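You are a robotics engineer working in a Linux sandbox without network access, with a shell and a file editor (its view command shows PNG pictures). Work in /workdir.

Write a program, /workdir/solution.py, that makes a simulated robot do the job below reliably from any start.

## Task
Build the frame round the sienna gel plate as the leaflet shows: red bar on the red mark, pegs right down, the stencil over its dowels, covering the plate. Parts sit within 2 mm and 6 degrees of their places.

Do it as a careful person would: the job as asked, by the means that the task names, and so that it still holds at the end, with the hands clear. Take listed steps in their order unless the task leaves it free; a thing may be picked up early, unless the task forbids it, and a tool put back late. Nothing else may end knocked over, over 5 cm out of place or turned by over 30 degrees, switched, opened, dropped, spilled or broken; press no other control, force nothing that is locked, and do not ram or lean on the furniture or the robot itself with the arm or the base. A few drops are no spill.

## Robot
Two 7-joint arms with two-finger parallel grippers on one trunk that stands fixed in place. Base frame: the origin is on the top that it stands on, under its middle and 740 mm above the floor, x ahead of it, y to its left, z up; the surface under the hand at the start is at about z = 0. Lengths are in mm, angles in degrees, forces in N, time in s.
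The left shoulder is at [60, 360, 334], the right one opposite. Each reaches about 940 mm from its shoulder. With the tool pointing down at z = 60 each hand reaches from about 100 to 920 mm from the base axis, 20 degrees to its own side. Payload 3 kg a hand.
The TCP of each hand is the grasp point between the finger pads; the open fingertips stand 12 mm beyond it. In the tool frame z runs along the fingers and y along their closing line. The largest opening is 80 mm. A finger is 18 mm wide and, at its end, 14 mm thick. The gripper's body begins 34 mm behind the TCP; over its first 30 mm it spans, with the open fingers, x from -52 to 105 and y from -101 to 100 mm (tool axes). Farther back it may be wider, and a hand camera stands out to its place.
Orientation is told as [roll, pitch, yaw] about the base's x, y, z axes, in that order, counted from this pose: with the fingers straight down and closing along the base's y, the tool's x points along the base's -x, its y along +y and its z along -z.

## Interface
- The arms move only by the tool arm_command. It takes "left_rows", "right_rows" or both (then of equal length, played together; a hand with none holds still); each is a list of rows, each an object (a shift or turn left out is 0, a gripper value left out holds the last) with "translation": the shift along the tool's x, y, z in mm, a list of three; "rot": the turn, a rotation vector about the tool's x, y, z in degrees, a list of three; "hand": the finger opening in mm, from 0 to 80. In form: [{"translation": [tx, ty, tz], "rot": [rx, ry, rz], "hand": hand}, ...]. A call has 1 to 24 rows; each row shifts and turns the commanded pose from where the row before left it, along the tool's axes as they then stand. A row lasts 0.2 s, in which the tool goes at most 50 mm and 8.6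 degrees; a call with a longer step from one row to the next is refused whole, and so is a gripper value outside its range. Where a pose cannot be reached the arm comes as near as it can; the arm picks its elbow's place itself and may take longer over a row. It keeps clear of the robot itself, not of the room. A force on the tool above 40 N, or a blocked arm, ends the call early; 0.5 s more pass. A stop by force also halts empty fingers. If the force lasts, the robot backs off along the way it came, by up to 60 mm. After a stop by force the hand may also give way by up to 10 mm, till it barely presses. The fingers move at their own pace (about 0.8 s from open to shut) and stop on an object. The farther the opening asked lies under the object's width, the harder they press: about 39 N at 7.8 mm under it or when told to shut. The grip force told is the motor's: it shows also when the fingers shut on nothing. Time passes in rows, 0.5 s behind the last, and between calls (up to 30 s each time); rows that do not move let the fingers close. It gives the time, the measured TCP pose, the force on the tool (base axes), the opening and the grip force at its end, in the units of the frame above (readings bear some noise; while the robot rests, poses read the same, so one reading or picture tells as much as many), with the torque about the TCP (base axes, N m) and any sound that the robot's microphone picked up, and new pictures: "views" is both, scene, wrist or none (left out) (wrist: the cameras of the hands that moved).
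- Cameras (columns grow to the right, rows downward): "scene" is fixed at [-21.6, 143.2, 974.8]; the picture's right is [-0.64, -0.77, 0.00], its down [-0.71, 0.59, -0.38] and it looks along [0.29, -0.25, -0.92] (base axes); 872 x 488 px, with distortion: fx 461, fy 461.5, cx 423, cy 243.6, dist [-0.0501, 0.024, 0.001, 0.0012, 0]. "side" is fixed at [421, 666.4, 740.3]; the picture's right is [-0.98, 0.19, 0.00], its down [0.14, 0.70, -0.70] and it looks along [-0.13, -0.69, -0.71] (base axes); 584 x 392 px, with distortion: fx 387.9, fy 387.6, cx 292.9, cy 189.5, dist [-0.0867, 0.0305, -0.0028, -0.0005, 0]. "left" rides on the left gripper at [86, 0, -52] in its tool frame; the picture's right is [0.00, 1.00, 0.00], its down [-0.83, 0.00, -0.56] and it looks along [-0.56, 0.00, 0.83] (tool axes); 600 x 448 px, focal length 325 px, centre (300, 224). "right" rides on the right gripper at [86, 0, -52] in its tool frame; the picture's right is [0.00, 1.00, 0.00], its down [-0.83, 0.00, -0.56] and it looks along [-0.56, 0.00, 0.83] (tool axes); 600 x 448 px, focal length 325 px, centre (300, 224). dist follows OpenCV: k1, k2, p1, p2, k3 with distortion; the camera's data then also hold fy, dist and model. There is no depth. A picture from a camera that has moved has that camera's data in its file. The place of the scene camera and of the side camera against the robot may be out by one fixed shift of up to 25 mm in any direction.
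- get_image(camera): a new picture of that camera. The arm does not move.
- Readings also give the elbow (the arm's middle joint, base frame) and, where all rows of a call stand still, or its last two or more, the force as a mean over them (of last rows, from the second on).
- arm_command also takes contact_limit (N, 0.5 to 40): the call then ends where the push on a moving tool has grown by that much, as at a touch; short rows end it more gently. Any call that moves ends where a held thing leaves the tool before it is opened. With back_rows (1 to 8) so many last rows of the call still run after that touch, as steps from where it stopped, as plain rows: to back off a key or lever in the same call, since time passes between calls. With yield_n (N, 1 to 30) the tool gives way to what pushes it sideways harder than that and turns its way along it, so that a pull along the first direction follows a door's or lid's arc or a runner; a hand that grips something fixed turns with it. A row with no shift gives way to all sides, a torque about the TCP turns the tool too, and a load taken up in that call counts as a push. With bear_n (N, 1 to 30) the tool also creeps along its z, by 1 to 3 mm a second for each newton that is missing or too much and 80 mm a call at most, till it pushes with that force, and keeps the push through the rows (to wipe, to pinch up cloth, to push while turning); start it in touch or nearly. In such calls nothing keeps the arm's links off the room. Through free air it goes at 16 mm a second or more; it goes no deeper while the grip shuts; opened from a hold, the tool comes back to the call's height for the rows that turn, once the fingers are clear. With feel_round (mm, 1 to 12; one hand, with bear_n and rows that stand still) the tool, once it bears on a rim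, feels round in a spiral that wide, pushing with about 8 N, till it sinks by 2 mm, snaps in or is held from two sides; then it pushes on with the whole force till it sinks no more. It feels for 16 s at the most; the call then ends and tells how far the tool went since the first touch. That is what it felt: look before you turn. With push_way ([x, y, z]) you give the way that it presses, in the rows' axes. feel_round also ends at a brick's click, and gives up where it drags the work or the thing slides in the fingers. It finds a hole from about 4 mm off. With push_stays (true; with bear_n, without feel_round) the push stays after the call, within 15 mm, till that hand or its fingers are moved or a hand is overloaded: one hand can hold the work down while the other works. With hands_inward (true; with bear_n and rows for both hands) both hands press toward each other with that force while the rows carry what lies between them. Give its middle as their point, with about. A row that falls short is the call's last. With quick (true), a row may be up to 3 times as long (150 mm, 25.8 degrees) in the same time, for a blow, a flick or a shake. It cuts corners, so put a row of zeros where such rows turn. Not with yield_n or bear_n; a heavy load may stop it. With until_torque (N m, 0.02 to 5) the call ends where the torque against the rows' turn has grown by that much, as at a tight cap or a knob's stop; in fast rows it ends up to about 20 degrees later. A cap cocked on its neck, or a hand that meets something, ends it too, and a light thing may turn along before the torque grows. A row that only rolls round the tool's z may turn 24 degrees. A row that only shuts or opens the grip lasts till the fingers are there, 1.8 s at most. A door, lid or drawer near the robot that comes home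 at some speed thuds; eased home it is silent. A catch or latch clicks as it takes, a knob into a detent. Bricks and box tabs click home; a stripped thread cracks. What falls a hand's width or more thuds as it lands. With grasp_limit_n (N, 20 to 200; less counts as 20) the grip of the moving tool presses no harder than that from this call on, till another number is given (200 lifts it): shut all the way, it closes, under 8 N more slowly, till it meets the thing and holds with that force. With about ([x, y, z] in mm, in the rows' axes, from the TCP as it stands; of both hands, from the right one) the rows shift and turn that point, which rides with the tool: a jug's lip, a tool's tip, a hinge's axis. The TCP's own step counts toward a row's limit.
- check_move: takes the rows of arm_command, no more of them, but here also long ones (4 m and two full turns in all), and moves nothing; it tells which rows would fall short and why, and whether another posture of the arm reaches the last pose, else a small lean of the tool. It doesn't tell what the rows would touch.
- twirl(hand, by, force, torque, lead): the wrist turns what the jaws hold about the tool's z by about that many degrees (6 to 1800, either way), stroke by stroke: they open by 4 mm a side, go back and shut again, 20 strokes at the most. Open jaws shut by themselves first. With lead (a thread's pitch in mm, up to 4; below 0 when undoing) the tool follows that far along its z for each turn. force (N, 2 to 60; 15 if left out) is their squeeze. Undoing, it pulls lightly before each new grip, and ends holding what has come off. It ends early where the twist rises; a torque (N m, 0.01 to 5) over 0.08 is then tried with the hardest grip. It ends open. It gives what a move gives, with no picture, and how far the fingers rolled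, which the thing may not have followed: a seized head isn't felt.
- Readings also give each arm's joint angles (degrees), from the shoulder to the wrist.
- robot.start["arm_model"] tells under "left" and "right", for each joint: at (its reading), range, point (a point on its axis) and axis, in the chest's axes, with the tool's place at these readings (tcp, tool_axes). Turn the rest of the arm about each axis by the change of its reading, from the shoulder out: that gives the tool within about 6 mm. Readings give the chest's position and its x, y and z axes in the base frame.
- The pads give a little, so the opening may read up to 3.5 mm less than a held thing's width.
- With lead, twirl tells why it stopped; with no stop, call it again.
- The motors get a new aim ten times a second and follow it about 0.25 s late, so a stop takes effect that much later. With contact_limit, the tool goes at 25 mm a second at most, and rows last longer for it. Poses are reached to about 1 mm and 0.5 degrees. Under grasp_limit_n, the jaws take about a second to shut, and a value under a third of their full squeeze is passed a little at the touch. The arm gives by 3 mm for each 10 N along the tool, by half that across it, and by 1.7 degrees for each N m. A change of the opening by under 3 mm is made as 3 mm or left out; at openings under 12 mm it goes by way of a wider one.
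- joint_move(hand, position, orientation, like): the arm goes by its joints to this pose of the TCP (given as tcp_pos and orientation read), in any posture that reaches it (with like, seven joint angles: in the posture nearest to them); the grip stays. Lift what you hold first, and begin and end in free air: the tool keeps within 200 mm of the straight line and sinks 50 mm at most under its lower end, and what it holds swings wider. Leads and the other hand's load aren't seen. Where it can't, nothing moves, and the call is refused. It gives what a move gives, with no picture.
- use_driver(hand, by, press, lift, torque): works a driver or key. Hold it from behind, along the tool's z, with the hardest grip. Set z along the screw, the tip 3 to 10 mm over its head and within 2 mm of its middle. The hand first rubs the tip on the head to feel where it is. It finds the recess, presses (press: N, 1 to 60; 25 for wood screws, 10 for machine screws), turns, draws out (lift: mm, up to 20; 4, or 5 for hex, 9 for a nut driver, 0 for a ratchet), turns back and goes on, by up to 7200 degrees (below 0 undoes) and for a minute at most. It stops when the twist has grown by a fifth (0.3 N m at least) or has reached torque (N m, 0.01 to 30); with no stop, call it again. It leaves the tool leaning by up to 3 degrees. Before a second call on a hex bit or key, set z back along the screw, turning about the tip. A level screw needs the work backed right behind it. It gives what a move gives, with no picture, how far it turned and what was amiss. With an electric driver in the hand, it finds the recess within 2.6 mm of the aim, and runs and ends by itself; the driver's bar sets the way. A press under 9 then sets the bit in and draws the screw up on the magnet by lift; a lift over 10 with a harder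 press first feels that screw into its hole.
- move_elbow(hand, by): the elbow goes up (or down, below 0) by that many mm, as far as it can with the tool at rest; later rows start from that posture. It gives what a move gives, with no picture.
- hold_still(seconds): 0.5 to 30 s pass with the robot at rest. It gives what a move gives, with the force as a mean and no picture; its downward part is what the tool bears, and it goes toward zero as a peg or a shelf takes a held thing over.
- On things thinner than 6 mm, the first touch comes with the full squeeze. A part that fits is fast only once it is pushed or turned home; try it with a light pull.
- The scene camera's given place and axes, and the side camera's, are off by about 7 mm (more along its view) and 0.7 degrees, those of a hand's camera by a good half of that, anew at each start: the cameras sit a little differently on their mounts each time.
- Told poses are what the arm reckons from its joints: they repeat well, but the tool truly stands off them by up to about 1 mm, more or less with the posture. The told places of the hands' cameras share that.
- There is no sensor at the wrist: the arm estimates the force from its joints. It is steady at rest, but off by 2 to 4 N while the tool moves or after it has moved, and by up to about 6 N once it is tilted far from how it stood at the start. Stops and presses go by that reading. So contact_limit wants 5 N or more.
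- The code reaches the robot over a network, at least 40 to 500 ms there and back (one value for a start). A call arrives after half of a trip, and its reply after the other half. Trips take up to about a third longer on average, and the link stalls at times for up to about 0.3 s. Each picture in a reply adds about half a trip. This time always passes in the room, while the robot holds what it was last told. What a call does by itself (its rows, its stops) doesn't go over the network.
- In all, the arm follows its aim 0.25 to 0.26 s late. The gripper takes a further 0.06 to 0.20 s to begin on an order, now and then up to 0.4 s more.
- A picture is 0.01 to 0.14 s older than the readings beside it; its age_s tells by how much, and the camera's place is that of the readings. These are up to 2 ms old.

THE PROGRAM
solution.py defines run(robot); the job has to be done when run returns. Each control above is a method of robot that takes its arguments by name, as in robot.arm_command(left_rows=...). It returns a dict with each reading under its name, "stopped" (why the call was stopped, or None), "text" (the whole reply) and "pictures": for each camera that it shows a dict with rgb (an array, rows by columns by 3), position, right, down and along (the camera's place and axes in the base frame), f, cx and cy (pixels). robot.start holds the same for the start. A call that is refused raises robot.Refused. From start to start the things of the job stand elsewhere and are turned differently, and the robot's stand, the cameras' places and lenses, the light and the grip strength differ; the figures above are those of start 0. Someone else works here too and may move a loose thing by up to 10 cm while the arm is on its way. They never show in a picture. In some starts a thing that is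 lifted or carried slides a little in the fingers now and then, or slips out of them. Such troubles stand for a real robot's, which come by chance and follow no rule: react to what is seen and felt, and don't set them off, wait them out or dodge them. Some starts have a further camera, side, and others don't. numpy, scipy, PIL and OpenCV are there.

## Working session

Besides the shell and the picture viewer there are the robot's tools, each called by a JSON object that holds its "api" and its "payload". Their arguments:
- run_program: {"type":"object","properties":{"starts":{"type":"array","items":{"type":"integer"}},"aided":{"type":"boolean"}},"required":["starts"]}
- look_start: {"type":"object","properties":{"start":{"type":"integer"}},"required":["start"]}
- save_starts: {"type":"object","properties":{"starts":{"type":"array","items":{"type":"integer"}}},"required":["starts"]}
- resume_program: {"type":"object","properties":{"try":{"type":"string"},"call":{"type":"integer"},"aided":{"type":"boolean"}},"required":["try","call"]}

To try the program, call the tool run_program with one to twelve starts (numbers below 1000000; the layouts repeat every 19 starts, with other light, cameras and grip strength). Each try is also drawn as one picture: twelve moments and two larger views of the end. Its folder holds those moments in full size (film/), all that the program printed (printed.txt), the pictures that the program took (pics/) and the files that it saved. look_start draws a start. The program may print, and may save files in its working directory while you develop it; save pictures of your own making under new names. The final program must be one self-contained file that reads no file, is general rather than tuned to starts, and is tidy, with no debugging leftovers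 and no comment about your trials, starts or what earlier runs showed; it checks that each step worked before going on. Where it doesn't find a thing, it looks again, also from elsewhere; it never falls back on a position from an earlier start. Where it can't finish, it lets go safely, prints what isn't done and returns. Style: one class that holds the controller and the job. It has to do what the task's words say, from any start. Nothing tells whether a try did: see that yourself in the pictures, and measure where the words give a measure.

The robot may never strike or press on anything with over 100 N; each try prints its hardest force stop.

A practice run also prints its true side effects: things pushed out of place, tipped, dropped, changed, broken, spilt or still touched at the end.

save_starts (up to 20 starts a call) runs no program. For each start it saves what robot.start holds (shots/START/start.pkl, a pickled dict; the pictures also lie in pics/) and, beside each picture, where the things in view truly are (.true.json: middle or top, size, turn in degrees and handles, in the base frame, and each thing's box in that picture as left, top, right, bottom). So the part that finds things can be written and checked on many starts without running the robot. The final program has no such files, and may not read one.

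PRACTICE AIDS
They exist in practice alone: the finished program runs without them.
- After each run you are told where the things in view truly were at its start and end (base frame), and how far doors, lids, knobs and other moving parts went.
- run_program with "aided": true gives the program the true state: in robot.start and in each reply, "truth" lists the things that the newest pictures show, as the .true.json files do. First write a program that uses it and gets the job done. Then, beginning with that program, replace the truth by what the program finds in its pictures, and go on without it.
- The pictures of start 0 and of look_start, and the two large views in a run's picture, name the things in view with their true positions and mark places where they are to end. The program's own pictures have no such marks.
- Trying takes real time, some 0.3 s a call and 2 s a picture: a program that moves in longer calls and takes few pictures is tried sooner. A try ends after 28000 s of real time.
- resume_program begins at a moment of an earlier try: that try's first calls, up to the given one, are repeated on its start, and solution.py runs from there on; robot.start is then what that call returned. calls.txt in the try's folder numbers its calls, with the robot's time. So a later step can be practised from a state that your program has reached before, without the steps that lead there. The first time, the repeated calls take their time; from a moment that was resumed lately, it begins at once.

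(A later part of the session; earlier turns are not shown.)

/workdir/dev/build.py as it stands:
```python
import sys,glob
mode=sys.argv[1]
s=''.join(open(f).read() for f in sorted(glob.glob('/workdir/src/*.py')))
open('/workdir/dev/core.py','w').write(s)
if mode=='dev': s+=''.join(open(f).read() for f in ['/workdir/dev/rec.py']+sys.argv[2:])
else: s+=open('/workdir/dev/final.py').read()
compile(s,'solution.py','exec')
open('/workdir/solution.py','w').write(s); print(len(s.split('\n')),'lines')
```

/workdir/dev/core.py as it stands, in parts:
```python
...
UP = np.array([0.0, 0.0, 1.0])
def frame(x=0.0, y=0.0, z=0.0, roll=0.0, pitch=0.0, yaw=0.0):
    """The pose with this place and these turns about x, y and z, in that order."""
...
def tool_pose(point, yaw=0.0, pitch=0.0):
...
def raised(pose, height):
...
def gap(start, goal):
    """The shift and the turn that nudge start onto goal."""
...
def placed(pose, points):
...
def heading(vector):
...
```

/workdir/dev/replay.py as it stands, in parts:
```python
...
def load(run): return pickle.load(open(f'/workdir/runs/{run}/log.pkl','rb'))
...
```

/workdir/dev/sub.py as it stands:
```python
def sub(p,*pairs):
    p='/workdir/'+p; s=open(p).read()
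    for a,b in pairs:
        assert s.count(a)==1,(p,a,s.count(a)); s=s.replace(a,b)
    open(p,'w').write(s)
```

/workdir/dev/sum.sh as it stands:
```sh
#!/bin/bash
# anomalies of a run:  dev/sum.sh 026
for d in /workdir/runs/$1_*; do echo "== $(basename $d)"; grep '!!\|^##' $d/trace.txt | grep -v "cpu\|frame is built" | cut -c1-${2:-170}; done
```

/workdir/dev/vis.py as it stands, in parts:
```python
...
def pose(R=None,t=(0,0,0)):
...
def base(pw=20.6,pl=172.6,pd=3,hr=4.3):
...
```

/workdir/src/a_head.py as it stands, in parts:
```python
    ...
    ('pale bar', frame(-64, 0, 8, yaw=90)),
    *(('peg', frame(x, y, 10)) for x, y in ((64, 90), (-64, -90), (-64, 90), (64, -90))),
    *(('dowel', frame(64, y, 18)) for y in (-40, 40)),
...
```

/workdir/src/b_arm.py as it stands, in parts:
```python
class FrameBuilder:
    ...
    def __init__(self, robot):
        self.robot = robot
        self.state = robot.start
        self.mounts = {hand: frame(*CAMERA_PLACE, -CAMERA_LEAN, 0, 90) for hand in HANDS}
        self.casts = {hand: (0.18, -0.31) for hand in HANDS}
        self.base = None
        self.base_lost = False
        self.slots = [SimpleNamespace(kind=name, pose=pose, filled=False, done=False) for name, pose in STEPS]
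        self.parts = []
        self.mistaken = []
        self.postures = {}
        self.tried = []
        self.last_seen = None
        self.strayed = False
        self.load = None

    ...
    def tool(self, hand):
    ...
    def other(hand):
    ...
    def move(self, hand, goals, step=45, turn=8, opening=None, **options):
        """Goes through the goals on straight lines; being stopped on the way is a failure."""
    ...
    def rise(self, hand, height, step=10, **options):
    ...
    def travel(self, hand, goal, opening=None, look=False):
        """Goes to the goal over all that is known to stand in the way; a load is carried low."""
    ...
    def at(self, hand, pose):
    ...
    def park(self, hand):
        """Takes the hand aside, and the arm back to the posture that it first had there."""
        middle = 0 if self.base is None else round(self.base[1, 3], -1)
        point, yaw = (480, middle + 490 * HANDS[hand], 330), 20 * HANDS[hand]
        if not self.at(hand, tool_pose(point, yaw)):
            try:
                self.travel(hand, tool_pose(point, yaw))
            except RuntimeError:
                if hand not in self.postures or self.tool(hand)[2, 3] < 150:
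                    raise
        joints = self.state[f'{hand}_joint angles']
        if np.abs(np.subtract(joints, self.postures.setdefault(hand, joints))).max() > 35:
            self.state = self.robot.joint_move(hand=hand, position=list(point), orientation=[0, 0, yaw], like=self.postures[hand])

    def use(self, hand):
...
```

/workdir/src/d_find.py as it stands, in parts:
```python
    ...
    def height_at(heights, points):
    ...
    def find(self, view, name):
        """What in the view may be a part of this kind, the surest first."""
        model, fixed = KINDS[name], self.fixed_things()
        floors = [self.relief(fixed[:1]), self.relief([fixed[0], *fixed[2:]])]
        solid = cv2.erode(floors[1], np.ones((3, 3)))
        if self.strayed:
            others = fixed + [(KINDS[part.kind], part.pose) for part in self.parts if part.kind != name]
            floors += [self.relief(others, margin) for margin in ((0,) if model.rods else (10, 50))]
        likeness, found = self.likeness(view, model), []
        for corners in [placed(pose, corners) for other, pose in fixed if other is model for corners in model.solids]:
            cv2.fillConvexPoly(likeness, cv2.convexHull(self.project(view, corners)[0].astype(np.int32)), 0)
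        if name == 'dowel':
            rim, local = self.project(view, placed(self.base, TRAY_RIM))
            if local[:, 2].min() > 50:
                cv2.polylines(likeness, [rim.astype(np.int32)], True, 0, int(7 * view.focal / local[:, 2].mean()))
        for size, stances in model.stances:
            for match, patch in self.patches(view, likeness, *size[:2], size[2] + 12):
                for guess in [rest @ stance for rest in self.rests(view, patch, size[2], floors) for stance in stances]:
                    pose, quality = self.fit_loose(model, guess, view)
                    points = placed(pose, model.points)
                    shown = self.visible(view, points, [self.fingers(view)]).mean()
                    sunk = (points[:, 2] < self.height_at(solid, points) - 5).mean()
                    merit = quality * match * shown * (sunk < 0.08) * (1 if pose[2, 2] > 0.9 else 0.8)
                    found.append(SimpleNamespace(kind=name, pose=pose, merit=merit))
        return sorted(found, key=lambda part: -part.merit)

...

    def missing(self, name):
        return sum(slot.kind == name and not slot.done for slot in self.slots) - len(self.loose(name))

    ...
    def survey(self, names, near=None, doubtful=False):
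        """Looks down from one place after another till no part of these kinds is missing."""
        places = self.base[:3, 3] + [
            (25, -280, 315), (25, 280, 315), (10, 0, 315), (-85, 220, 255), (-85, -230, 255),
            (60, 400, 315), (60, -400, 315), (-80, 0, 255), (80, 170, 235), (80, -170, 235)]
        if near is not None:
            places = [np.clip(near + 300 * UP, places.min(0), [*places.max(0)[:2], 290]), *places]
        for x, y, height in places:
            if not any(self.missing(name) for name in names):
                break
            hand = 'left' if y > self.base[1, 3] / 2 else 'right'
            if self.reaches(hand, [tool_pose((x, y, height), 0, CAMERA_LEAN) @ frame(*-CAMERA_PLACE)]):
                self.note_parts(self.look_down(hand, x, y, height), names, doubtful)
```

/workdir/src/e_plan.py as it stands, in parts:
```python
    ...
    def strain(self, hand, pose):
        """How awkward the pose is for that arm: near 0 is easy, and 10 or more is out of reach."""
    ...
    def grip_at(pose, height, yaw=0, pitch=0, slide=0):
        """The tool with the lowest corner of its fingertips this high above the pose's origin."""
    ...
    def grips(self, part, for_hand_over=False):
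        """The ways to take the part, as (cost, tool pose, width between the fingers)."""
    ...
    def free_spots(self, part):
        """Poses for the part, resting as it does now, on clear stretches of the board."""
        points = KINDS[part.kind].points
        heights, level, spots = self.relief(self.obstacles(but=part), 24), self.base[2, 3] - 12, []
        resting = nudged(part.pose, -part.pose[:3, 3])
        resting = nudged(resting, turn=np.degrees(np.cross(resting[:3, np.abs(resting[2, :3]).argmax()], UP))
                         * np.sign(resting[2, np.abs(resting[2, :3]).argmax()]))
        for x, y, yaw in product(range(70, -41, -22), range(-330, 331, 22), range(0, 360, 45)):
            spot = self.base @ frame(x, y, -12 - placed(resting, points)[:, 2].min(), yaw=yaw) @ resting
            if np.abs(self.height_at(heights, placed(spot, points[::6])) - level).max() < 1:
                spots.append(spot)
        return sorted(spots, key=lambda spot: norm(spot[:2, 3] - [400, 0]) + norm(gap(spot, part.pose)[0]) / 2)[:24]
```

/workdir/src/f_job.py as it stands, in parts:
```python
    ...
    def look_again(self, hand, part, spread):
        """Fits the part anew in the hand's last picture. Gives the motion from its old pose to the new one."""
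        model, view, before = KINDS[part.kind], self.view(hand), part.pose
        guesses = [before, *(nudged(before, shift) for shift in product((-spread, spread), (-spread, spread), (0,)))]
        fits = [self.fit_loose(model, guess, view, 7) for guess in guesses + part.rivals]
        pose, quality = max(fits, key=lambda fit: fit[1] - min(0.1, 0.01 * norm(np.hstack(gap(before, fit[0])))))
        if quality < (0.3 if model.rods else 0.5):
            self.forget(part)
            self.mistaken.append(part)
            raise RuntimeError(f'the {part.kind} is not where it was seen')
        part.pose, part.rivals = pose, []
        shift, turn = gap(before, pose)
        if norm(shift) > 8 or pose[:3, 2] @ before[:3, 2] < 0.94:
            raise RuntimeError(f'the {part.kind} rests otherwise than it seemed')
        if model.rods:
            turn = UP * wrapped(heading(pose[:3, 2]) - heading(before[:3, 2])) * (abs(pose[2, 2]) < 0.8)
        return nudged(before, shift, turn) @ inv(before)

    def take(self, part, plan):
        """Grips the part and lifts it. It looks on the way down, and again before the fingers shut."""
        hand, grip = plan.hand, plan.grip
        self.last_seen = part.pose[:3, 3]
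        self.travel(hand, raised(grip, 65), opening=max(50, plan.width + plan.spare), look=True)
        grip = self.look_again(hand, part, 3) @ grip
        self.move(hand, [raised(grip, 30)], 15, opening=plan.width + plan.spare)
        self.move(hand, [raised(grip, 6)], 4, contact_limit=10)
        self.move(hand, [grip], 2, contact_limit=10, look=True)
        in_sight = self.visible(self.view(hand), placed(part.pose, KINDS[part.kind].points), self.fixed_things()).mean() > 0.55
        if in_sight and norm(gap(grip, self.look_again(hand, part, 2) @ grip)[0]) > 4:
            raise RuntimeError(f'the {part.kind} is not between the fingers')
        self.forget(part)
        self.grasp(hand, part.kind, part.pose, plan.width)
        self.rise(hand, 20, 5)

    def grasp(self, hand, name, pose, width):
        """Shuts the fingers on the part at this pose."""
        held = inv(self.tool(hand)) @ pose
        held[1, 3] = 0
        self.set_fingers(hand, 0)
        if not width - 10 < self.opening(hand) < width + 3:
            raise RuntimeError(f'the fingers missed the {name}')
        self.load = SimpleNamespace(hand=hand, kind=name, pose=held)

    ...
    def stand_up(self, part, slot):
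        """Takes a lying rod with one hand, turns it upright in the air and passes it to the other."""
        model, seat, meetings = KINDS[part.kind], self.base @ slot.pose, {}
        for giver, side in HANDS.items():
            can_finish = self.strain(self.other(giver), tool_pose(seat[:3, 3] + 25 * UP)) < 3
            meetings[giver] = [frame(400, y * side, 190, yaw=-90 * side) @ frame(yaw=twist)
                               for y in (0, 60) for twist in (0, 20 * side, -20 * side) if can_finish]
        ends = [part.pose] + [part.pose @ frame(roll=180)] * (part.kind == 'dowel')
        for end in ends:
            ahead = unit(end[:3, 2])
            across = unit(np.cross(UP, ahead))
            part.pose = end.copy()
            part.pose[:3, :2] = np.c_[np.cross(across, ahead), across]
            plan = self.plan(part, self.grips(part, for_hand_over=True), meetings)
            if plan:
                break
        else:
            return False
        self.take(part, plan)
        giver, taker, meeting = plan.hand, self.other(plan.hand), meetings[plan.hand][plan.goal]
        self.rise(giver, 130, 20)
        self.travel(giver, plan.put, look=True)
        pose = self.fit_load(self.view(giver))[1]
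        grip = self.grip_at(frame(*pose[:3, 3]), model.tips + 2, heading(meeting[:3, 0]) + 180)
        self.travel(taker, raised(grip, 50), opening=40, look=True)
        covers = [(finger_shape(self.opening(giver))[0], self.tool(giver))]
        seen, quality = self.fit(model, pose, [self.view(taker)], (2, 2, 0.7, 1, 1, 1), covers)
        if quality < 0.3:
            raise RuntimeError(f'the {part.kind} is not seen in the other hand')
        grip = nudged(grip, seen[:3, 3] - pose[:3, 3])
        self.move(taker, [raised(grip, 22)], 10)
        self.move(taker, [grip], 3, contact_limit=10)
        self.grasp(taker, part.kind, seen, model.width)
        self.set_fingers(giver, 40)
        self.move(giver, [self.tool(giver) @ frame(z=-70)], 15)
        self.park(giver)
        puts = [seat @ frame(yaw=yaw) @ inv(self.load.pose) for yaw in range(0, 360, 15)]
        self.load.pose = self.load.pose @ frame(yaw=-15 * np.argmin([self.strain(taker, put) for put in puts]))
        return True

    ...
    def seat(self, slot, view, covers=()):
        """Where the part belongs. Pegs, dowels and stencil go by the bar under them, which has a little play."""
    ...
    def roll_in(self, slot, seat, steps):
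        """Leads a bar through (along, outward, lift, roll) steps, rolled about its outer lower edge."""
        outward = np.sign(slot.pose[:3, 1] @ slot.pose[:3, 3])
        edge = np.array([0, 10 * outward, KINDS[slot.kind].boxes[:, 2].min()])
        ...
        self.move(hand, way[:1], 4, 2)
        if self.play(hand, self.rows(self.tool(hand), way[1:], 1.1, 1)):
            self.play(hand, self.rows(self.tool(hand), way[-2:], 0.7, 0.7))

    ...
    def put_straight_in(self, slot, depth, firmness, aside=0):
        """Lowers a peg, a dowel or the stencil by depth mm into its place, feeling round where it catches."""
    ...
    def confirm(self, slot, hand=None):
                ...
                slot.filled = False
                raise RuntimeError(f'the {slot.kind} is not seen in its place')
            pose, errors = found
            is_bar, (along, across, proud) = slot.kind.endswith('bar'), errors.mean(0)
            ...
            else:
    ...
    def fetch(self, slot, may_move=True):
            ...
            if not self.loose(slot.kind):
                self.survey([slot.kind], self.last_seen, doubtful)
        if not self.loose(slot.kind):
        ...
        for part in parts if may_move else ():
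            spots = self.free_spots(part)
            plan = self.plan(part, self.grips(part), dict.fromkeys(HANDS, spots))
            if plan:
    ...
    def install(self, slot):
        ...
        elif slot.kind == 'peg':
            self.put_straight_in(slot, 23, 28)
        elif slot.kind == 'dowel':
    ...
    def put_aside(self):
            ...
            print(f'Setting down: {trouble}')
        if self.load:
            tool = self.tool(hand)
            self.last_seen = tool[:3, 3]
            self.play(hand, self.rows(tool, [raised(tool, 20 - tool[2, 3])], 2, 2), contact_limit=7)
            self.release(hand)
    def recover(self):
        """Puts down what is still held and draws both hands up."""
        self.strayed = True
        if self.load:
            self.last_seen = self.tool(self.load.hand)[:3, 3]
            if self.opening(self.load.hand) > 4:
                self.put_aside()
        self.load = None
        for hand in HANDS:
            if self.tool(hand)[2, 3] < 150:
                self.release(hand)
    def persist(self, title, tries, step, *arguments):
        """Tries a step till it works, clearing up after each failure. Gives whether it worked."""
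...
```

View /tmp/m.png

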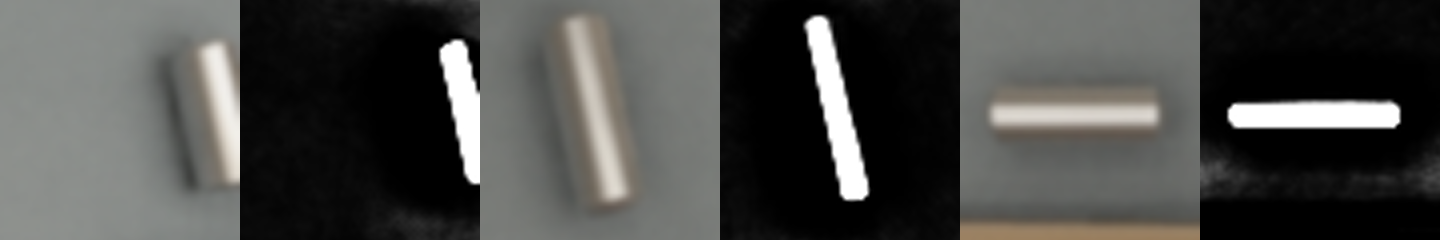

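```bash
cd /workdir && python - <<'E'
import sys; sys.path.insert(0,'dev')
from sub import sub
sub('src/b_arm.py',
("""        self.last_seen = None
        self.strayed = False
""","""        self.last_seen = {}
"""),
("""        \"\"\"Takes the hand aside, and the arm back to the posture that it first had there.\"\"\"
        middle = 0 if self.base is None else round(self.base[1, 3], -1)
        point, yaw = (480, middle + 490 * HANDS[hand], 330), 20 * HANDS[hand]
        if not self.at(hand, tool_pose(point, yaw)):
            try:
                self.travel(hand, tool_pose(point, yaw))
            except RuntimeError:
                if hand not in self.postures or self.tool(hand)[2, 3] < 150:
                    raise
        joints = self.state[f'{hand}_joint angles']
        if np.abs(np.subtract(joints, self.postures.setdefault(hand, joints))).max() > 35:
            self.state = self.robot.joint_move(hand=hand, position=list(point), orientation=[0, 0, yaw], like=self.postures[hand])
""","""        \"\"\"Takes the hand aside. It goes by the joints, to the arm's first posture, so that the elbow stays up.\"\"\"
        middle = 0 if self.base is None else round(self.base[1, 3], -1)
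        point, yaw = [480, middle + 490 * HANDS[hand], 330], 20 * HANDS[hand]
        if self.at(hand, tool_pose(point, yaw)):
            return
        self.rise(hand, max(0, 220 - self.tool(hand)[2, 3]), 40)
        try:
            self.state = self.robot.joint_move(hand=hand, position=point, orientation=[0, 0, yaw],
                                               like=self.robot.start[f'{hand}_joint angles'])
        except self.robot.Refused:
            self.travel(hand, tool_pose(point, yaw))
        if not self.at(hand, tool_pose(point, yaw)):
            raise RuntimeError(f'the {hand} arm did not get out of the way')
"""),
("        self.postures = {}\n",""),
)
sub('src/d_find.py',
("        if self.strayed:\n","        if name in self.last_seen:\n"),
("""    def missing(self, name):""","""    def lost(self, name, pose, how):
        \"\"\"The failure that a part is gone from this pose, where the search for it will begin.\"\"\"
        self.last_seen[name] = pose[:3, 3]
        return RuntimeError(f'the {name} {how}')

    def missing(self, name):"""),
("""            places = [np.clip(near + 300 * UP, places.min(0), [*places.max(0)[:2], 290]), *places]
""","""            first = np.clip(near + 300 * UP, places.min(0), [*places.max(0)[:2], 280])
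            places = [first, *sorted(places, key=lambda place: norm(place - first))]
"""),
)
sub('src/e_plan.py',
("""        \"\"\"Poses for the part, resting as it does now, on clear stretches of the board.\"\"\"
""","""        \"\"\"Poses for the part, resting as it does now, on clear stretches of the board: a few for each heading.\"\"\"
"""),
("""        for x, y, yaw in product(range(70, -41, -22), range(-330, 331, 22), range(0, 360, 45)):
            spot = self.base @ frame(x, y, -12 - placed(resting, points)[:, 2].min(), yaw=yaw) @ resting
            if np.abs(self.height_at(heights, placed(spot, points[::6])) - level).max() < 1:
                spots.append(spot)
        return sorted(spots, key=lambda spot: norm(spot[:2, 3] - [400, 0]) + norm(gap(spot, part.pose)[0]) / 2)[:24]
""","""        for yaw in range(0, 360, 45):
            poses = [self.base @ frame(x, y, -12 - placed(resting, points)[:, 2].min(), yaw=yaw) @ resting
                     for x, y in product(range(114, -41, -22), range(-330, 331, 22))]
            poses = [pose for pose in poses if np.abs(self.height_at(heights, placed(pose, points[::6])) - level).max() < 1]
            spots += sorted(poses, key=lambda pose: norm(pose[:2, 3] - [400, 0]) + norm(gap(pose, part.pose)[0]) / 2)[:9:2]
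        return spots

    def handy(self, spot, seat):
        \"\"\"Whether one grip from above serves to take a part from the spot to its seat.\"\"\"
        return any(sum(self.strain(hand, self.grip_at(pose, 0, yaw)) for pose in (spot, seat)) < 2
                   for hand in HANDS for yaw in (0, 180))
"""),
)
sub('src/f_job.py',
("""            raise RuntimeError(f'the {part.kind} is not where it was seen')""","""            raise self.lost(part.kind, before, 'is not where it was seen')"""),
("""        self.last_seen = part.pose[:3, 3]
""",""),
("""            raise RuntimeError(f'the fingers missed the {name}')""","""            raise self.lost(name, pose, 'is not between the shut fingers')"""),
("""                raise RuntimeError(f'the {slot.kind} is not seen in its place')
            pose, errors""","""                raise self.lost(slot.kind, self.base @ slot.pose, 'is not seen in its place')
            pose, errors"""),
("self.survey([slot.kind], self.last_seen, doubtful)","self.survey([slot.kind], self.last_seen.get(slot.kind), doubtful)"),
("""            self.last_seen = tool[:3, 3]
""","""            self.last_seen[self.load.kind] = tool[:3, 3]
"""),
("""        self.strayed = True
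        if self.load:
            self.last_seen = self.tool(self.load.hand)[:3, 3]
""","""        if self.load:
            self.last_seen[self.load.kind] = self.tool(self.load.hand)[:3, 3]
"""),
("""            spots = self.free_spots(part)
            plan = self.plan(part, self.grips(part), dict""","""            spots = [spot for spot in self.free_spots(part) if slot.kind != 'stencil' or self.handy(spot, seat)]
            plan = self.plan(part, self.grips(part), dict"""),
("""        \"\"\"Takes a lying rod with one hand, turns it upright in the air and passes it to the other.\"\"\"""",
"""        \"\"\"Takes a lying rod by one end and holds it out aslant, for the other hand to take it lengthwise.\"\"\""""),
("""[frame(400, y * side, 190, yaw=-90 * side) @ frame(yaw=twist)
                               for y in (0, 60) for twist in (0, 20 * side, -20 * side) if can_finish]""",
"""[frame(435, y * side, 125, pitch=45, yaw=twist - 90 * side)
                               for y in (0, 60) for twist in (0, 20, -20) if can_finish]"""),
("""        giver, taker, meeting = plan.hand, self.other(plan.hand), meetings[plan.hand][plan.goal]
        self.rise(giver, 130, 20)
""","""        giver, taker = plan.hand, self.other(plan.hand)
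"""),
("""        grip = self.grip_at(frame(*pose[:3, 3]), model.tips + 2, heading(meeting[:3, 0]) + 180)
        self.travel(taker, raised(grip, 50), opening=40, look=True)
""","""        grip = self.grip_at(pose, model.tips + 2, 180)
        self.travel(taker, grip @ frame(z=-110), opening=40)
        self.move(taker, [grip @ frame(z=-50)], 20, look=True)
"""),
("self.move(taker, [raised(grip, 22)], 10)","self.move(taker, [grip @ frame(z=-22)], 10)"),
("frame(z=-70)], 15)","frame(z=-135)], 20)"),
("""        for hand in HANDS:
            self.persist('Clearing the hands', 2, self.park, hand)""","""        for hand in HANDS:
            self.persist('Clearing the hands', 2, self.park, hand)"""),
)
E
grep -n "strayed\|last_seen" src/*.py; python dev/build.py dev dev/trace.py
```

```text
src/b_arm.py:17:        self.last_seen = {}
src/d_find.py:85:        if name in self.last_seen:
src/d_find.py:178:        self.last_seen[name] = pose[:3, 3]
src/f_job.py:290:                self.survey([slot.kind], self.last_seen.get(slot.kind), doubtful)
src/f_job.py:350:            self.last_seen[self.load.kind] = tool[:3, 3]
src/f_job.py:357:            self.last_seen[self.load.kind] = self.tool(self.load.hand)[:3, 3]
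1302 lines
```

```bash
cd /workdir && python - <<'E'
import sys; sys.path.insert(0,'dev')
from sub import sub
sub('src/b_arm.py',
("""        self.rise(hand, max(0, 220 - self.tool(hand)[2, 3]), 40)
""","""        high = raised(self.tool(hand), max(0, 230 - self.tool(hand)[2, 3]))
        self.move(hand, [high, frame(y=-high[1, 3] * (high[1, 3] * HANDS[hand] < 0)) @ high])
"""))
E
python dev/build.py dev dev/trace.py
```

```text
1303 lines
```

{"api": "run_program", "payload": {"starts": [7,11,13,14,15,17], "aided": true}}

```text
start 7: the program ran to its end; ended at 775 s after 375 calls; force stops 1, the hardest at 40 N; side effects: none; picture: runs/030_start7/film.png
truly, at the start (base frame, mm): dark side bar middle [370.0, 174.0, 22.0], turned -94.0 degrees; dark side bar middle [385.0, -167.0, 22.0], turned -92.0 degrees; pale front bar middle [385.0, -227.0, 20.0], turned 1.0 degrees; red back bar middle [385.0, -287.0, 20.0], turned -1.0 degrees; yellow peg middle [245.0, -167.0, 30.0], turned -90.0 degrees; yellow peg middle [245.0, -217.0, 30.0], turned -90.0 degrees; yellow peg middle [245.0, -267.0, 30.0], turned -90.0 degrees; yellow peg middle [245.0, -317.0, 30.0], turned -90.0 degrees; register dowel middle [187.0, 173.0, 6.0], turned -92.0 degrees; register dowel middle [187.0, 294.0, 18.0], turned -29.0 degrees; framed pebble stencil middle [393.0, 297.0, 19.0], turned -89.0 degrees; frame leaflet middle [620.0, 8.0, 133.0], turned -90.0 degrees; frame project board middle [355.0, 8.0, 16.0], turned -90.0 degrees; gel plate base middle [320.0, 8.0, 26.0], turned -90.0 degrees; teal t-shirt middle [329.0, -496.0, 32.0], its own corners (two of the hem, then the upper outer ends) [[241.0, -504.0, 2.0], [314.0, -491.0, 1.0], [374.0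, -594.0, 1.0], [270.0, -420.0, 1.0]], the middle of its top edge [416.0, -519.0, 2.0], 21% lying open
truly, at the end (base frame, mm): dark side bar middle [320.0, 98.0, 31.0], turned -90.0 degrees; dark side bar middle [320.0, -82.0, 31.0], turned -90.0 degrees; pale front bar middle [255.0, 8.0, 32.0], turned 90.0 degrees; red back bar middle [384.0, 8.0, 32.0], turned 90.0 degrees; yellow peg middle [383.0, 98.0, 34.0], turned -90.0 degrees; yellow peg middle [256.0, -82.0, 34.0], turned -90.0 degrees; yellow peg middle [255.0, 98.0, 34.0], turned -76.0 degrees; yellow peg middle [383.0, -82.0, 34.0], turned -90.0 degrees; register dowel middle [384.0, 48.0, 43.0], turned 32.0 degrees; register dowel middle [384.0, -32.0, 42.0], turned -29.0 degrees; framed pebble stencil middle [337.0, 8.0, 47.0], turned -90.0 degrees; teal t-shirt middle [329.0, -496.0, 32.0], its own corners (two of the hem, then the upper outer ends) [[241.0, -504.0, 2.0], [314.0, -491.0, 1.0], [374.0, -594.0, 1.0], [270.0, -420.0, 1.0]], the middle of its top edge [416.0, -519.0, 2.0], 21% lying open; spotted cloth middle [332.0, 521.0, 15.0], its own corners [[468.0, 591.0, 1.0], [253.0, 601.0, 1.0], [205.0, 443.0, 1.0], [448.0, 453.0, 2.0]], 38% lying open
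The frame is built.
cpu 31 s

start 11: the program ran to its end; ended at 747 s after 394 calls; force stops 0; side effects: none; picture: runs/030_start11/film.png
truly, at the start (base frame, mm): dark side bar middle [385.0, 183.0, 22.0], turned -88.0 degrees; dark side bar middle [403.0, -167.0, 22.0], turned 97.0 degrees; pale front bar middle [385.0, -227.0, 20.0], turned 1.0 degrees; red back bar middle [385.0, -287.0, 20.0], turned -1.0 degrees; yellow peg middle [245.0, -167.0, 30.0], turned -90.0 degrees; yellow peg middle [245.0, -217.0, 30.0], turned -90.0 degrees; yellow peg middle [245.0, -267.0, 30.0], turned -90.0 degrees; yellow peg middle [245.0, -317.0, 30.0], turned -90.0 degrees; register dowel middle [214.0, 154.0, 30.0], turned -22.0 degrees; register dowel middle [234.0, 292.0, 30.0], turned -59.0 degrees; framed pebble stencil middle [403.0, 301.0, 19.0], turned 99.0 degrees; frame leaflet middle [620.0, 8.0, 133.0], turned -90.0 degrees; gel plate base middle [320.0, 8.0, 26.0], turned -90.0 degrees; frame project board middle [355.0, 8.0, 16.0], turned -90.0 degrees
truly, at the end (base frame, mm): dark side bar middle [321.0, 97.0, 31.0], turned -90.0 degrees; dark side bar middle [320.0, -83.0, 31.0], turned 90.0 degrees; pale front bar middle [256.0, 7.0, 32.0], turned 90.0 degrees; red back bar middle [385.0, 8.0, 32.0], turned 90.0 degrees; yellow peg middle [384.0, 97.0, 34.0], turned -90.0 degrees; yellow peg middle [256.0, -83.0, 34.0], turned -90.0 degrees; yellow peg middle [256.0, 97.0, 34.0], turned -90.0 degrees; yellow peg middle [384.0, -82.0, 34.0], turned -90.0 degrees; register dowel middle [385.0, -32.0, 42.0], turned -20.0 degrees; register dowel middle [385.0, 48.0, 42.0], turned -57.0 degrees; framed pebble stencil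 middle [338.0, 8.0, 47.0], turned -90.0 degrees; teal t-shirt middle [329.0, -496.0, 32.0], its own corners (two of the hem, then the upper outer ends) [[241.0, -504.0, 2.0], [314.0, -491.0, 1.0], [374.0, -594.0, 1.0], [270.0, -420.0, 1.0]], the middle of its top edge [416.0, -519.0, 2.0], 21% lying open; spotted cloth middle [332.0, 521.0, 15.0], its own corners [[468.0, 591.0, 1.0], [253.0, 601.0, 1.0], [205.0, 443.0, 1.0], [448.0, 453.0, 2.0]], 38% lying open
Fitting a stencil: stopped in row 14 (right hand): the held thing left the tool; the commanded pose 
The frame is built.
cpu 39 s

start 13: the program ran to its end; ended at 714 s after 390 calls; force stops 0; side effects: none; picture: runs/030_start13/film.png
truly, at the start (base frame, mm): dark side bar middle [385.0, 183.0, 22.0], turned -88.0 degrees; dark side bar middle [385.0, -167.0, 22.0], turned -92.0 degrees; pale front bar middle [385.0, -227.0, 20.0], turned 1.0 degrees; red back bar middle [385.0, -287.0, 20.0], turned -1.0 degrees; yellow peg middle [245.0, -167.0, 30.0], turned -90.0 degrees; yellow peg middle [245.0, -217.0, 30.0], turned -90.0 degrees; yellow peg middle [245.0, -267.0, 30.0], turned -90.0 degrees; yellow peg middle [245.0, -317.0, 30.0], turned -90.0 degrees; register dowel middle [148.0, 141.0, 18.0], turned -40.0 degrees; register dowel middle [198.0, 258.0, 18.0], turned -14.0 degrees; framed pebble stencil middle [415.0, 303.0, 19.0], turned -140.0 degrees; frame leaflet middle [620.0, 8.0, 133.0], turned -90.0 degrees; gel plate base middle [320.0, 8.0, 26.0], turned -90.0 degrees; frame project board middle [355.0, 8.0, 16.0], turned -90.0 degrees; spotted cloth middle [332.0, 521.0, 15.0], its own corners [[468.0, 591.0, 1.0], [253.0, 601.0, 1.0], [205.0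, 443.0, 1.0], [448.0, 453.0, 2.0]], 38% lying open; teal t-shirt middle [329.0, -496.0, 32.0], its own corners (two of the hem, then the upper outer ends) [[241.0, -504.0, 2.0], [314.0, -491.0, 1.0], [374.0, -594.0, 1.0], [270.0, -420.0, 1.0]], the middle of its top edge [416.0, -519.0, 2.0], 21% lying open
truly, at the end (base frame, mm): dark side bar middle [320.0, 98.0, 31.0], turned -90.0 degrees; dark side bar middle [320.0, -82.0, 31.0], turned -90.0 degrees; pale front bar middle [256.0, 7.0, 32.0], turned 90.0 degrees; red back bar middle [384.0, 7.0, 32.0], turned 90.0 degrees; yellow peg middle [384.0, 97.0, 34.0], turned -90.0 degrees; yellow peg middle [256.0, -83.0, 34.0], turned -90.0 degrees; yellow peg middle [256.0, 97.0, 34.0], turned -75.0 degrees; yellow peg middle [384.0, -83.0, 34.0], turned -90.0 degrees; register dowel middle [384.0, -33.0, 42.0], turned -39.0 degrees; register dowel middle [384.0, 47.0, 43.0], turned -11.0 degrees; framed pebble stencil middle [337.0, 7.0, 47.0], turned -90.0 degrees; teal t-shirt middle [329.0, -496.0, 32.0], its own corners (two of the hem, then the upper outer ends) [[241.0, -504.0, 2.0], [314.0, -491.0, 1.0], [374.0, -594.0, 1.0], [270.0, -420.0, 1.0]], the middle of its top edge [416.0, -519.0, 2.0], 21% lying open; spotted cloth middle [332.0, 521.0, 15.0], its own corners [[468.0, 591.0, 1.0], [253.0, 601.0, 1.0], [205.0, 443.0, 1.0], [448.0, 453.0, 2.0]], 38% lying open
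The frame is built.
cpu 32 s

start 14: the program ran to its end; ended at 786 s after 387 calls; force stops 0; side effects: none; picture: runs/030_start14/film.png
truly, at the start (base frame, mm): dark side bar middle [420.0, 118.0, 22.0], turned -96.0 degrees; dark side bar middle [385.0, -267.0, 22.0], turned -92.0 degrees; pale front bar middle [385.0, -327.0, 20.0], turned 1.0 degrees; red back bar middle [414.0, -418.0, 20.0], turned 161.0 degrees; yellow peg middle [245.0, -267.0, 30.0], turned -90.0 degrees; yellow peg middle [245.0, -317.0, 30.0], turned -90.0 degrees; yellow peg middle [245.0, -367.0, 30.0], turned -90.0 degrees; yellow peg middle [245.0, -417.0, 30.0], turned -90.0 degrees; register dowel middle [245.0, 98.0, 30.0], turned -90.0 degrees; register dowel middle [279.0, 202.0, 30.0], turned -7.0 degrees; framed pebble stencil middle [486.0, 219.0, 19.0], turned 94.0 degrees; frame leaflet middle [620.0, -92.0, 133.0], turned -90.0 degrees; frame project board middle [355.0, -92.0, 16.0], turned -90.0 degrees; teal t-shirt middle [329.0, -596.0, 32.0], its own corners (two of the hem, then the upper outer ends) [[241.0, -604.0, 2.0], [314.0, -591.0, 1.0], [374.0, -694.0, 1.0], [270.0, -520.0, 1.0]], the middle of its top edge [416.0, -619.0, 2.0], 21% lying open; gel plate base middle [320.0, -92.0, 26.0], turned -90.0 degrees
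truly, at the end (base frame, mm): dark side bar middle [319.0, -3.0, 31.0], turned -90.0 degrees; dark side bar middle [319.0, -183.0, 31.0], turned -90.0 degrees; pale front bar middle [256.0, -93.0, 32.0], turned 90.0 degrees; red back bar middle [383.0, -93.0, 32.0], turned -90.0 degrees; yellow peg middle [383.0, -3.0, 34.0], turned -90.0 degrees; yellow peg middle [255.0, -183.0, 34.0], turned -90.0 degrees; yellow peg middle [256.0, -3.0, 34.0], turned -105.0 degrees; yellow peg middle [383.0, -183.0, 34.0], turned -90.0 degrees; register dowel middle [383.0, -133.0, 42.0], turned -90.0 degrees; register dowel middle [383.0, -53.0, 42.0], turned -7.0 degrees; framed pebble stencil middle [336.0, -94.0, 47.0], turned -90.0 degrees; teal t-shirt middle [329.0, -596.0, 32.0], its own corners (two of the hem, then the upper outer ends) [[241.0, -604.0, 2.0], [314.0, -591.0, 1.0], [374.0, -694.0, 1.0], [270.0, -520.0, 1.0]], the middle of its top edge [416.0, -619.0, 2.0], 21% lying open; spotted cloth middle [332.0, 421.0, 15.0], its own corners [[468.0, 491.0, 1.0], [253.0, 501.0, 1.0], [205.0, 343.0, 1.0], [448.0, 353.0, 2.0]], 38% lying open
The frame is built.
cpu 33 s

start 15: the program ran to its end; ended at 859 s after 456 calls; force stops 0; side effects: none; picture: runs/030_start15/film.png
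truly, at the start (base frame, mm): dark side bar middle [385.0, 83.0, 22.0], turned -88.0 degrees; dark side bar middle [385.0, -267.0, 22.0], turned -92.0 degrees; pale front bar middle [385.0, -327.0, 20.0], turned 1.0 degrees; red back bar middle [385.0, -387.0, 20.0], turned -1.0 degrees; yellow peg middle [245.0, -267.0, 30.0], turned -90.0 degrees; yellow peg middle [245.0, -317.0, 30.0], turned -90.0 degrees; yellow peg middle [245.0, -367.0, 30.0], turned -90.0 degrees; yellow peg middle [258.0, -455.0, 30.0], turned 46.0 degrees; register dowel middle [177.0, 57.0, 18.0], turned 35.0 degrees; register dowel middle [170.0, 205.0, 18.0], turned 47.0 degrees; framed pebble stencil middle [404.0, 191.0, 19.0], turned -85.0 degrees; frame leaflet middle [620.0, -92.0, 133.0], turned -90.0 degrees; teal t-shirt middle [329.0, -596.0, 32.0], its own corners (two of the hem, then the upper outer ends) [[242.0, -603.0, 2.0], [314.0, -591.0, 1.0], [374.0, -694.0, 1.0], [270.0, -520.0, 1.0]], the middle of its top edge [416.0, -619.0, 2.0], 21% lying open; frame project board middle [355.0, -92.0, 16.0], turned -90.0 degrees; gel plate base middle [320.0, -92.0, 26.0], turned -90.0 degrees
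truly, at the end (base frame, mm): dark side bar middle [319.0, -2.0, 31.0], turned -90.0 degrees; dark side bar middle [319.0, -183.0, 31.0], turned -90.0 degrees; pale front bar middle [255.0, -92.0, 32.0], turned 90.0 degrees; red back bar middle [383.0, -93.0, 32.0], turned 90.0 degrees; yellow peg middle [383.0, -3.0, 34.0], turned -91.0 degrees; yellow peg middle [256.0, -182.0, 34.0], turned -90.0 degrees; yellow peg middle [255.0, -2.0, 34.0], turned -106.0 degrees; yellow peg middle [383.0, -182.0, 34.0], turned -50.0 degrees; register dowel middle [383.0, -53.0, 42.0], turned -45.0 degrees; register dowel middle [383.0, -133.0, 42.0], turned 43.0 degrees; framed pebble stencil middle [335.0, -93.0, 47.0], turned -90.0 degrees; teal t-shirt middle [329.0, -596.0, 32.0], its own corners (two of the hem, then the upper outer ends) [[242.0, -603.0, 2.0], [314.0, -591.0, 1.0], [374.0, -694.0, 1.0], [270.0, -520.0, 1.0]], the middle of its top edge [416.0, -619.0, 2.0], 21% lying open; spotted cloth middle [332.0, 421.0, 15.0], its own corners [[468.0, 491.0, 1.0], [253.0, 501.0, 1.0], [205.0, 343.0, 1.0], [448.0, 353.0, 2.0]], 38% lying open
Fitting a red bar: stopped in row 7 (right hand): the held thing left the tool; the commanded pose i
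Fitting a red bar: stopped in row 8 (right hand): the held thing left the tool; the commanded pose i
Fitting a peg: stopped in row 16 (left hand): the held thing left the tool; the commanded pose is no
Fitting a dowel: stopped in row 24 (right hand): the held thing left the tool; the commanded pose is
The frame is built.
cpu 51 s

start 17: the program ran to its end; ended at 741 s after 378 calls; force stops 0; side effects: none; picture: runs/030_start17/film.png
truly, at the start (base frame, mm): dark side bar middle [385.0, 83.0, 22.0], turned -88.0 degrees; dark side bar middle [385.0, -267.0, 22.0], turned -92.0 degrees; pale front bar middle [385.0, -327.0, 20.0], turned 1.0 degrees; red back bar middle [421.0, -392.0, 20.0], turned -12.0 degrees; yellow peg middle [245.0, -267.0, 30.0], turned -90.0 degrees; yellow peg middle [245.0, -317.0, 30.0], turned -90.0 degrees; yellow peg middle [245.0, -367.0, 30.0], turned -90.0 degrees; yellow peg middle [245.0, -417.0, 30.0], turned -90.0 degrees; register dowel middle [150.0, 58.0, 18.0], turned 111.0 degrees; register dowel middle [187.0, 163.0, 18.0], turned 167.0 degrees; framed pebble stencil middle [425.0, 232.0, 19.0], turned 65.0 degrees; frame leaflet middle [620.0, -92.0, 133.0], turned -90.0 degrees; teal t-shirt middle [329.0, -596.0, 32.0], its own corners (two of the hem, then the upper outer ends) [[242.0, -603.0, 2.0], [314.0, -591.0, 1.0], [374.0, -694.0, 1.0], [270.0, -520.0, 1.0]], the middle of its top edge [416.0, -619.0, 2.0], 21% lying open; gel plate base middle [320.0, -92.0, 26.0], turned -90.0 degrees; frame project board middle [355.0, -92.0, 16.0], turned -90.0 degrees
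truly, at the end (base frame, mm): dark side bar middle [320.0, -3.0, 31.0], turned -90.0 degrees; dark side bar middle [320.0, -183.0, 31.0], turned -90.0 degrees; pale front bar middle [256.0, -93.0, 32.0], turned 90.0 degrees; red back bar middle [383.0, -93.0, 32.0], turned 90.0 degrees; yellow peg middle [383.0, -3.0, 34.0], turned -90.0 degrees; yellow peg middle [256.0, -183.0, 34.0], turned -89.0 degrees; yellow peg middle [256.0, -2.0, 34.0], turned -105.0 degrees; yellow peg middle [383.0, -183.0, 34.0], turned -90.0 degrees; register dowel middle [383.0, -133.0, 42.0], turned 111.0 degrees; register dowel middle [383.0, -53.0, 42.0], turned 168.0 degrees; framed pebble stencil middle [336.0, -92.0, 47.0], turned -90.0 degrees; teal t-shirt middle [329.0, -596.0, 32.0], its own corners (two of the hem, then the upper outer ends) [[242.0, -603.0, 2.0], [314.0, -591.0, 1.0], [374.0, -694.0, 1.0], [270.0, -520.0, 1.0]], the middle of its top edge [416.0, -619.0, 2.0], 21% lying open; spotted cloth middle [332.0, 421.0, 15.0], its own corners [[468.0, 491.0, 1.0], [253.0, 501.0, 1.0], [205.0, 343.0, 1.0], [448.0, 353.0, 2.0]], 38% lying open
The frame is built.
cpu 32 s
```

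```bash
cd /workdir; cp -r src /workdir/dev/src_030; dev/sum.sh 030 150 | grep -v "none !!\|no hand can\|left the tool\|it sank" ; grep -h -B3 -A3 "stop.*force" runs/030_start7/trace.txt | cut -c1-170; grep -h "measure: dowel\|measure: peg" runs/030_*/trace.txt | sed 's/.*measure: //; s/base.*\] ERR/ERR/' | awk '{printf "%s %s %s %s; ", $1,$6,$(NF-1),$NF}'
```

```text
== 030_start11
## [stop] 338 stopped in row 13 (right hand): the force on the tool changed by as much as was asked; the commanded pose now 
elbow y -357 j4 169 joint_moves 10 !!
== 030_start13
 205  402s push_down: short 23.9 off [0.4 -0.8 24.0] !!
 338  619s measure: dowel err mean [0.2 -0.7 1.5] max 1.8 base [319.5 7.6 24.1] ERR[-0.5 0.2 0.6] t3/2 !!
== 030_start14
## [stop] 349 stopped in row 13 (right hand): the force on the tool changed by as much as was asked; the commanded pose now 
== 030_start15
  83  180s look_again: red bar (388.0 -352.0 33.7|z -0.08 -0.07 0.99|x42) q0.75 ERR[1.0 -0.0 -0.3] t6/10 !!
  86  187s look_again: red bar (388.1 -351.9 33.2|z -0.08 -0.07 0.99|x42) q0.72 ERR[1.1 0.1 -0.8] t6/10 !!
== 030_start17
 127  289s fit_load: peg held (0.7 -0.3 20.3|z -0.00 -0.00 -1.00|x75) w14.0 ERR[-0.2 1.6 -0.8] t0/1 !!
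 242  485s fit_load: peg held (11.3 -0.2 20.3|z -0.50 0.00 -0.87|x49) w14.4 ERR[0.8 1.9 0.6] t1/1 !!
== 030_start7
## [stop] 34 stopped in row 19 (left hand): the force on the tool passed its limit at 40 N (the readings are from after the
  64  152s measure: side bar err mean [-0.1 -0.1 -0.1] max 0.2 base [321.7 7.2 23.4] ERR[1.8 -0.9 -1.1] t0/0 !!
  24   62s look_again: side bar (385.2 -166.5 21.5|z -0.00 -0.00 1.00|x178) q0.85 ERR[0.2 0.5 -0.5] t0/0
  28   70s grasp: left w19.3 f28 held (0.3 0.0 15.2|z -0.01 0.00 -1.00|x180)
  32   76s fit_load: side bar held (0.2 0.1 14.4|z -0.01 0.00 -1.00|x0) w19.2 ERR[-0.5 0.5 -1.1] t0/0
## [stop] 34 stopped in row 19 (left hand): the force on the tool passed its limit at 40 N (the readings are from after the
  41  100s measure: side bar err mean [0.4 -0.1 0.0] max 0.4 base [320.3 8.4 24.1] ERR[0.5 0.4 -0.3] t0/0
  44  104s plan: side bar (370.4 173.8 21.5|z -0.00 0.00 1.00|x176) -> right cost 0.5 open 38 grip (370.4 173.8 36.0|z 0.00 -0.00 -1.00|x-4) put (320.4 98.4 45.1|z 0.00 -
  47  115s look_again: side bar (370.5 173.8 21.3|z -0.00 0.00 1.00|x176) q0.83 ERR[0.5 -0.2 -0.7] t0/0
peg -1.1] -1.2] t1/1; peg -0.9] -1.1] t1/0; peg -1.3] -1.3] t0/0; peg -0.6] -0.9] t1/0; dowel 0.1] 0.6] t1/0; dowel 0.2] 0.9] t1/1; peg -0.9] -1.1] t0/1; peg -0.1] -0.4] t1/0; peg -1.1] -1.2] t0/1; peg -0.9] -1.0] t0/0; dowel 0.1] 0.3] t0/0; dowel 1.5] t3/2 !!; dowel 0.8] -0.3] t1/2; peg -0.7] -0.9] t1/1; peg -0.4] -0.7] t1/0; peg -0.9] -1.1] t1/1; peg -0.8] -0.8] t1/0; dowel 0.2] 0.1] t1/0; dowel -0.1] -0.1] t0/1; peg -0.8] -0.8] t0/0; peg -0.1] 0.2] t1/0; peg -0.7] -0.5] t1/0; peg -1.0] -1.2] t1/1; dowel 0.2] -0.1] t0/1; dowel -0.0] -0.3] t1/0; peg -0.9] -1.1] t0/0; peg -0.3] -0.5] t1/0; peg -0.5] -0.4] t1/1; peg -0.8] -0.6] t1/1; dowel 0.2] 0.1] t0/0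; dowel 0.5] 0.6] t0/0; peg -1.0] -0.8] t1/0; peg -0.1] 0.2] t1/0; peg -1.3] -0.8] t0/0; peg -0.8] -0.6] t0/1; dowel 0.0] -0.2] t1/0; dowel 0.9] 0.0] t1/1; 
```

```bash
cd /workdir && python - <<'E'
import sys; sys.path.insert(0,'dev')
from sub import sub
sub('src/a_head.py',("frame(x, y, 10))","frame(x, y, 9.4))"))
sub('src/f_job.py',("way[1:], 1.1, 1))","way[1:], 0.7, 0.7))"),("self.put_straight_in(slot, 23, 28)","self.put_straight_in(slot, 23.6, 28)"))
E
python dev/build.py dev dev/trace.py dev/drops.py
```

```text
1320 lines
```

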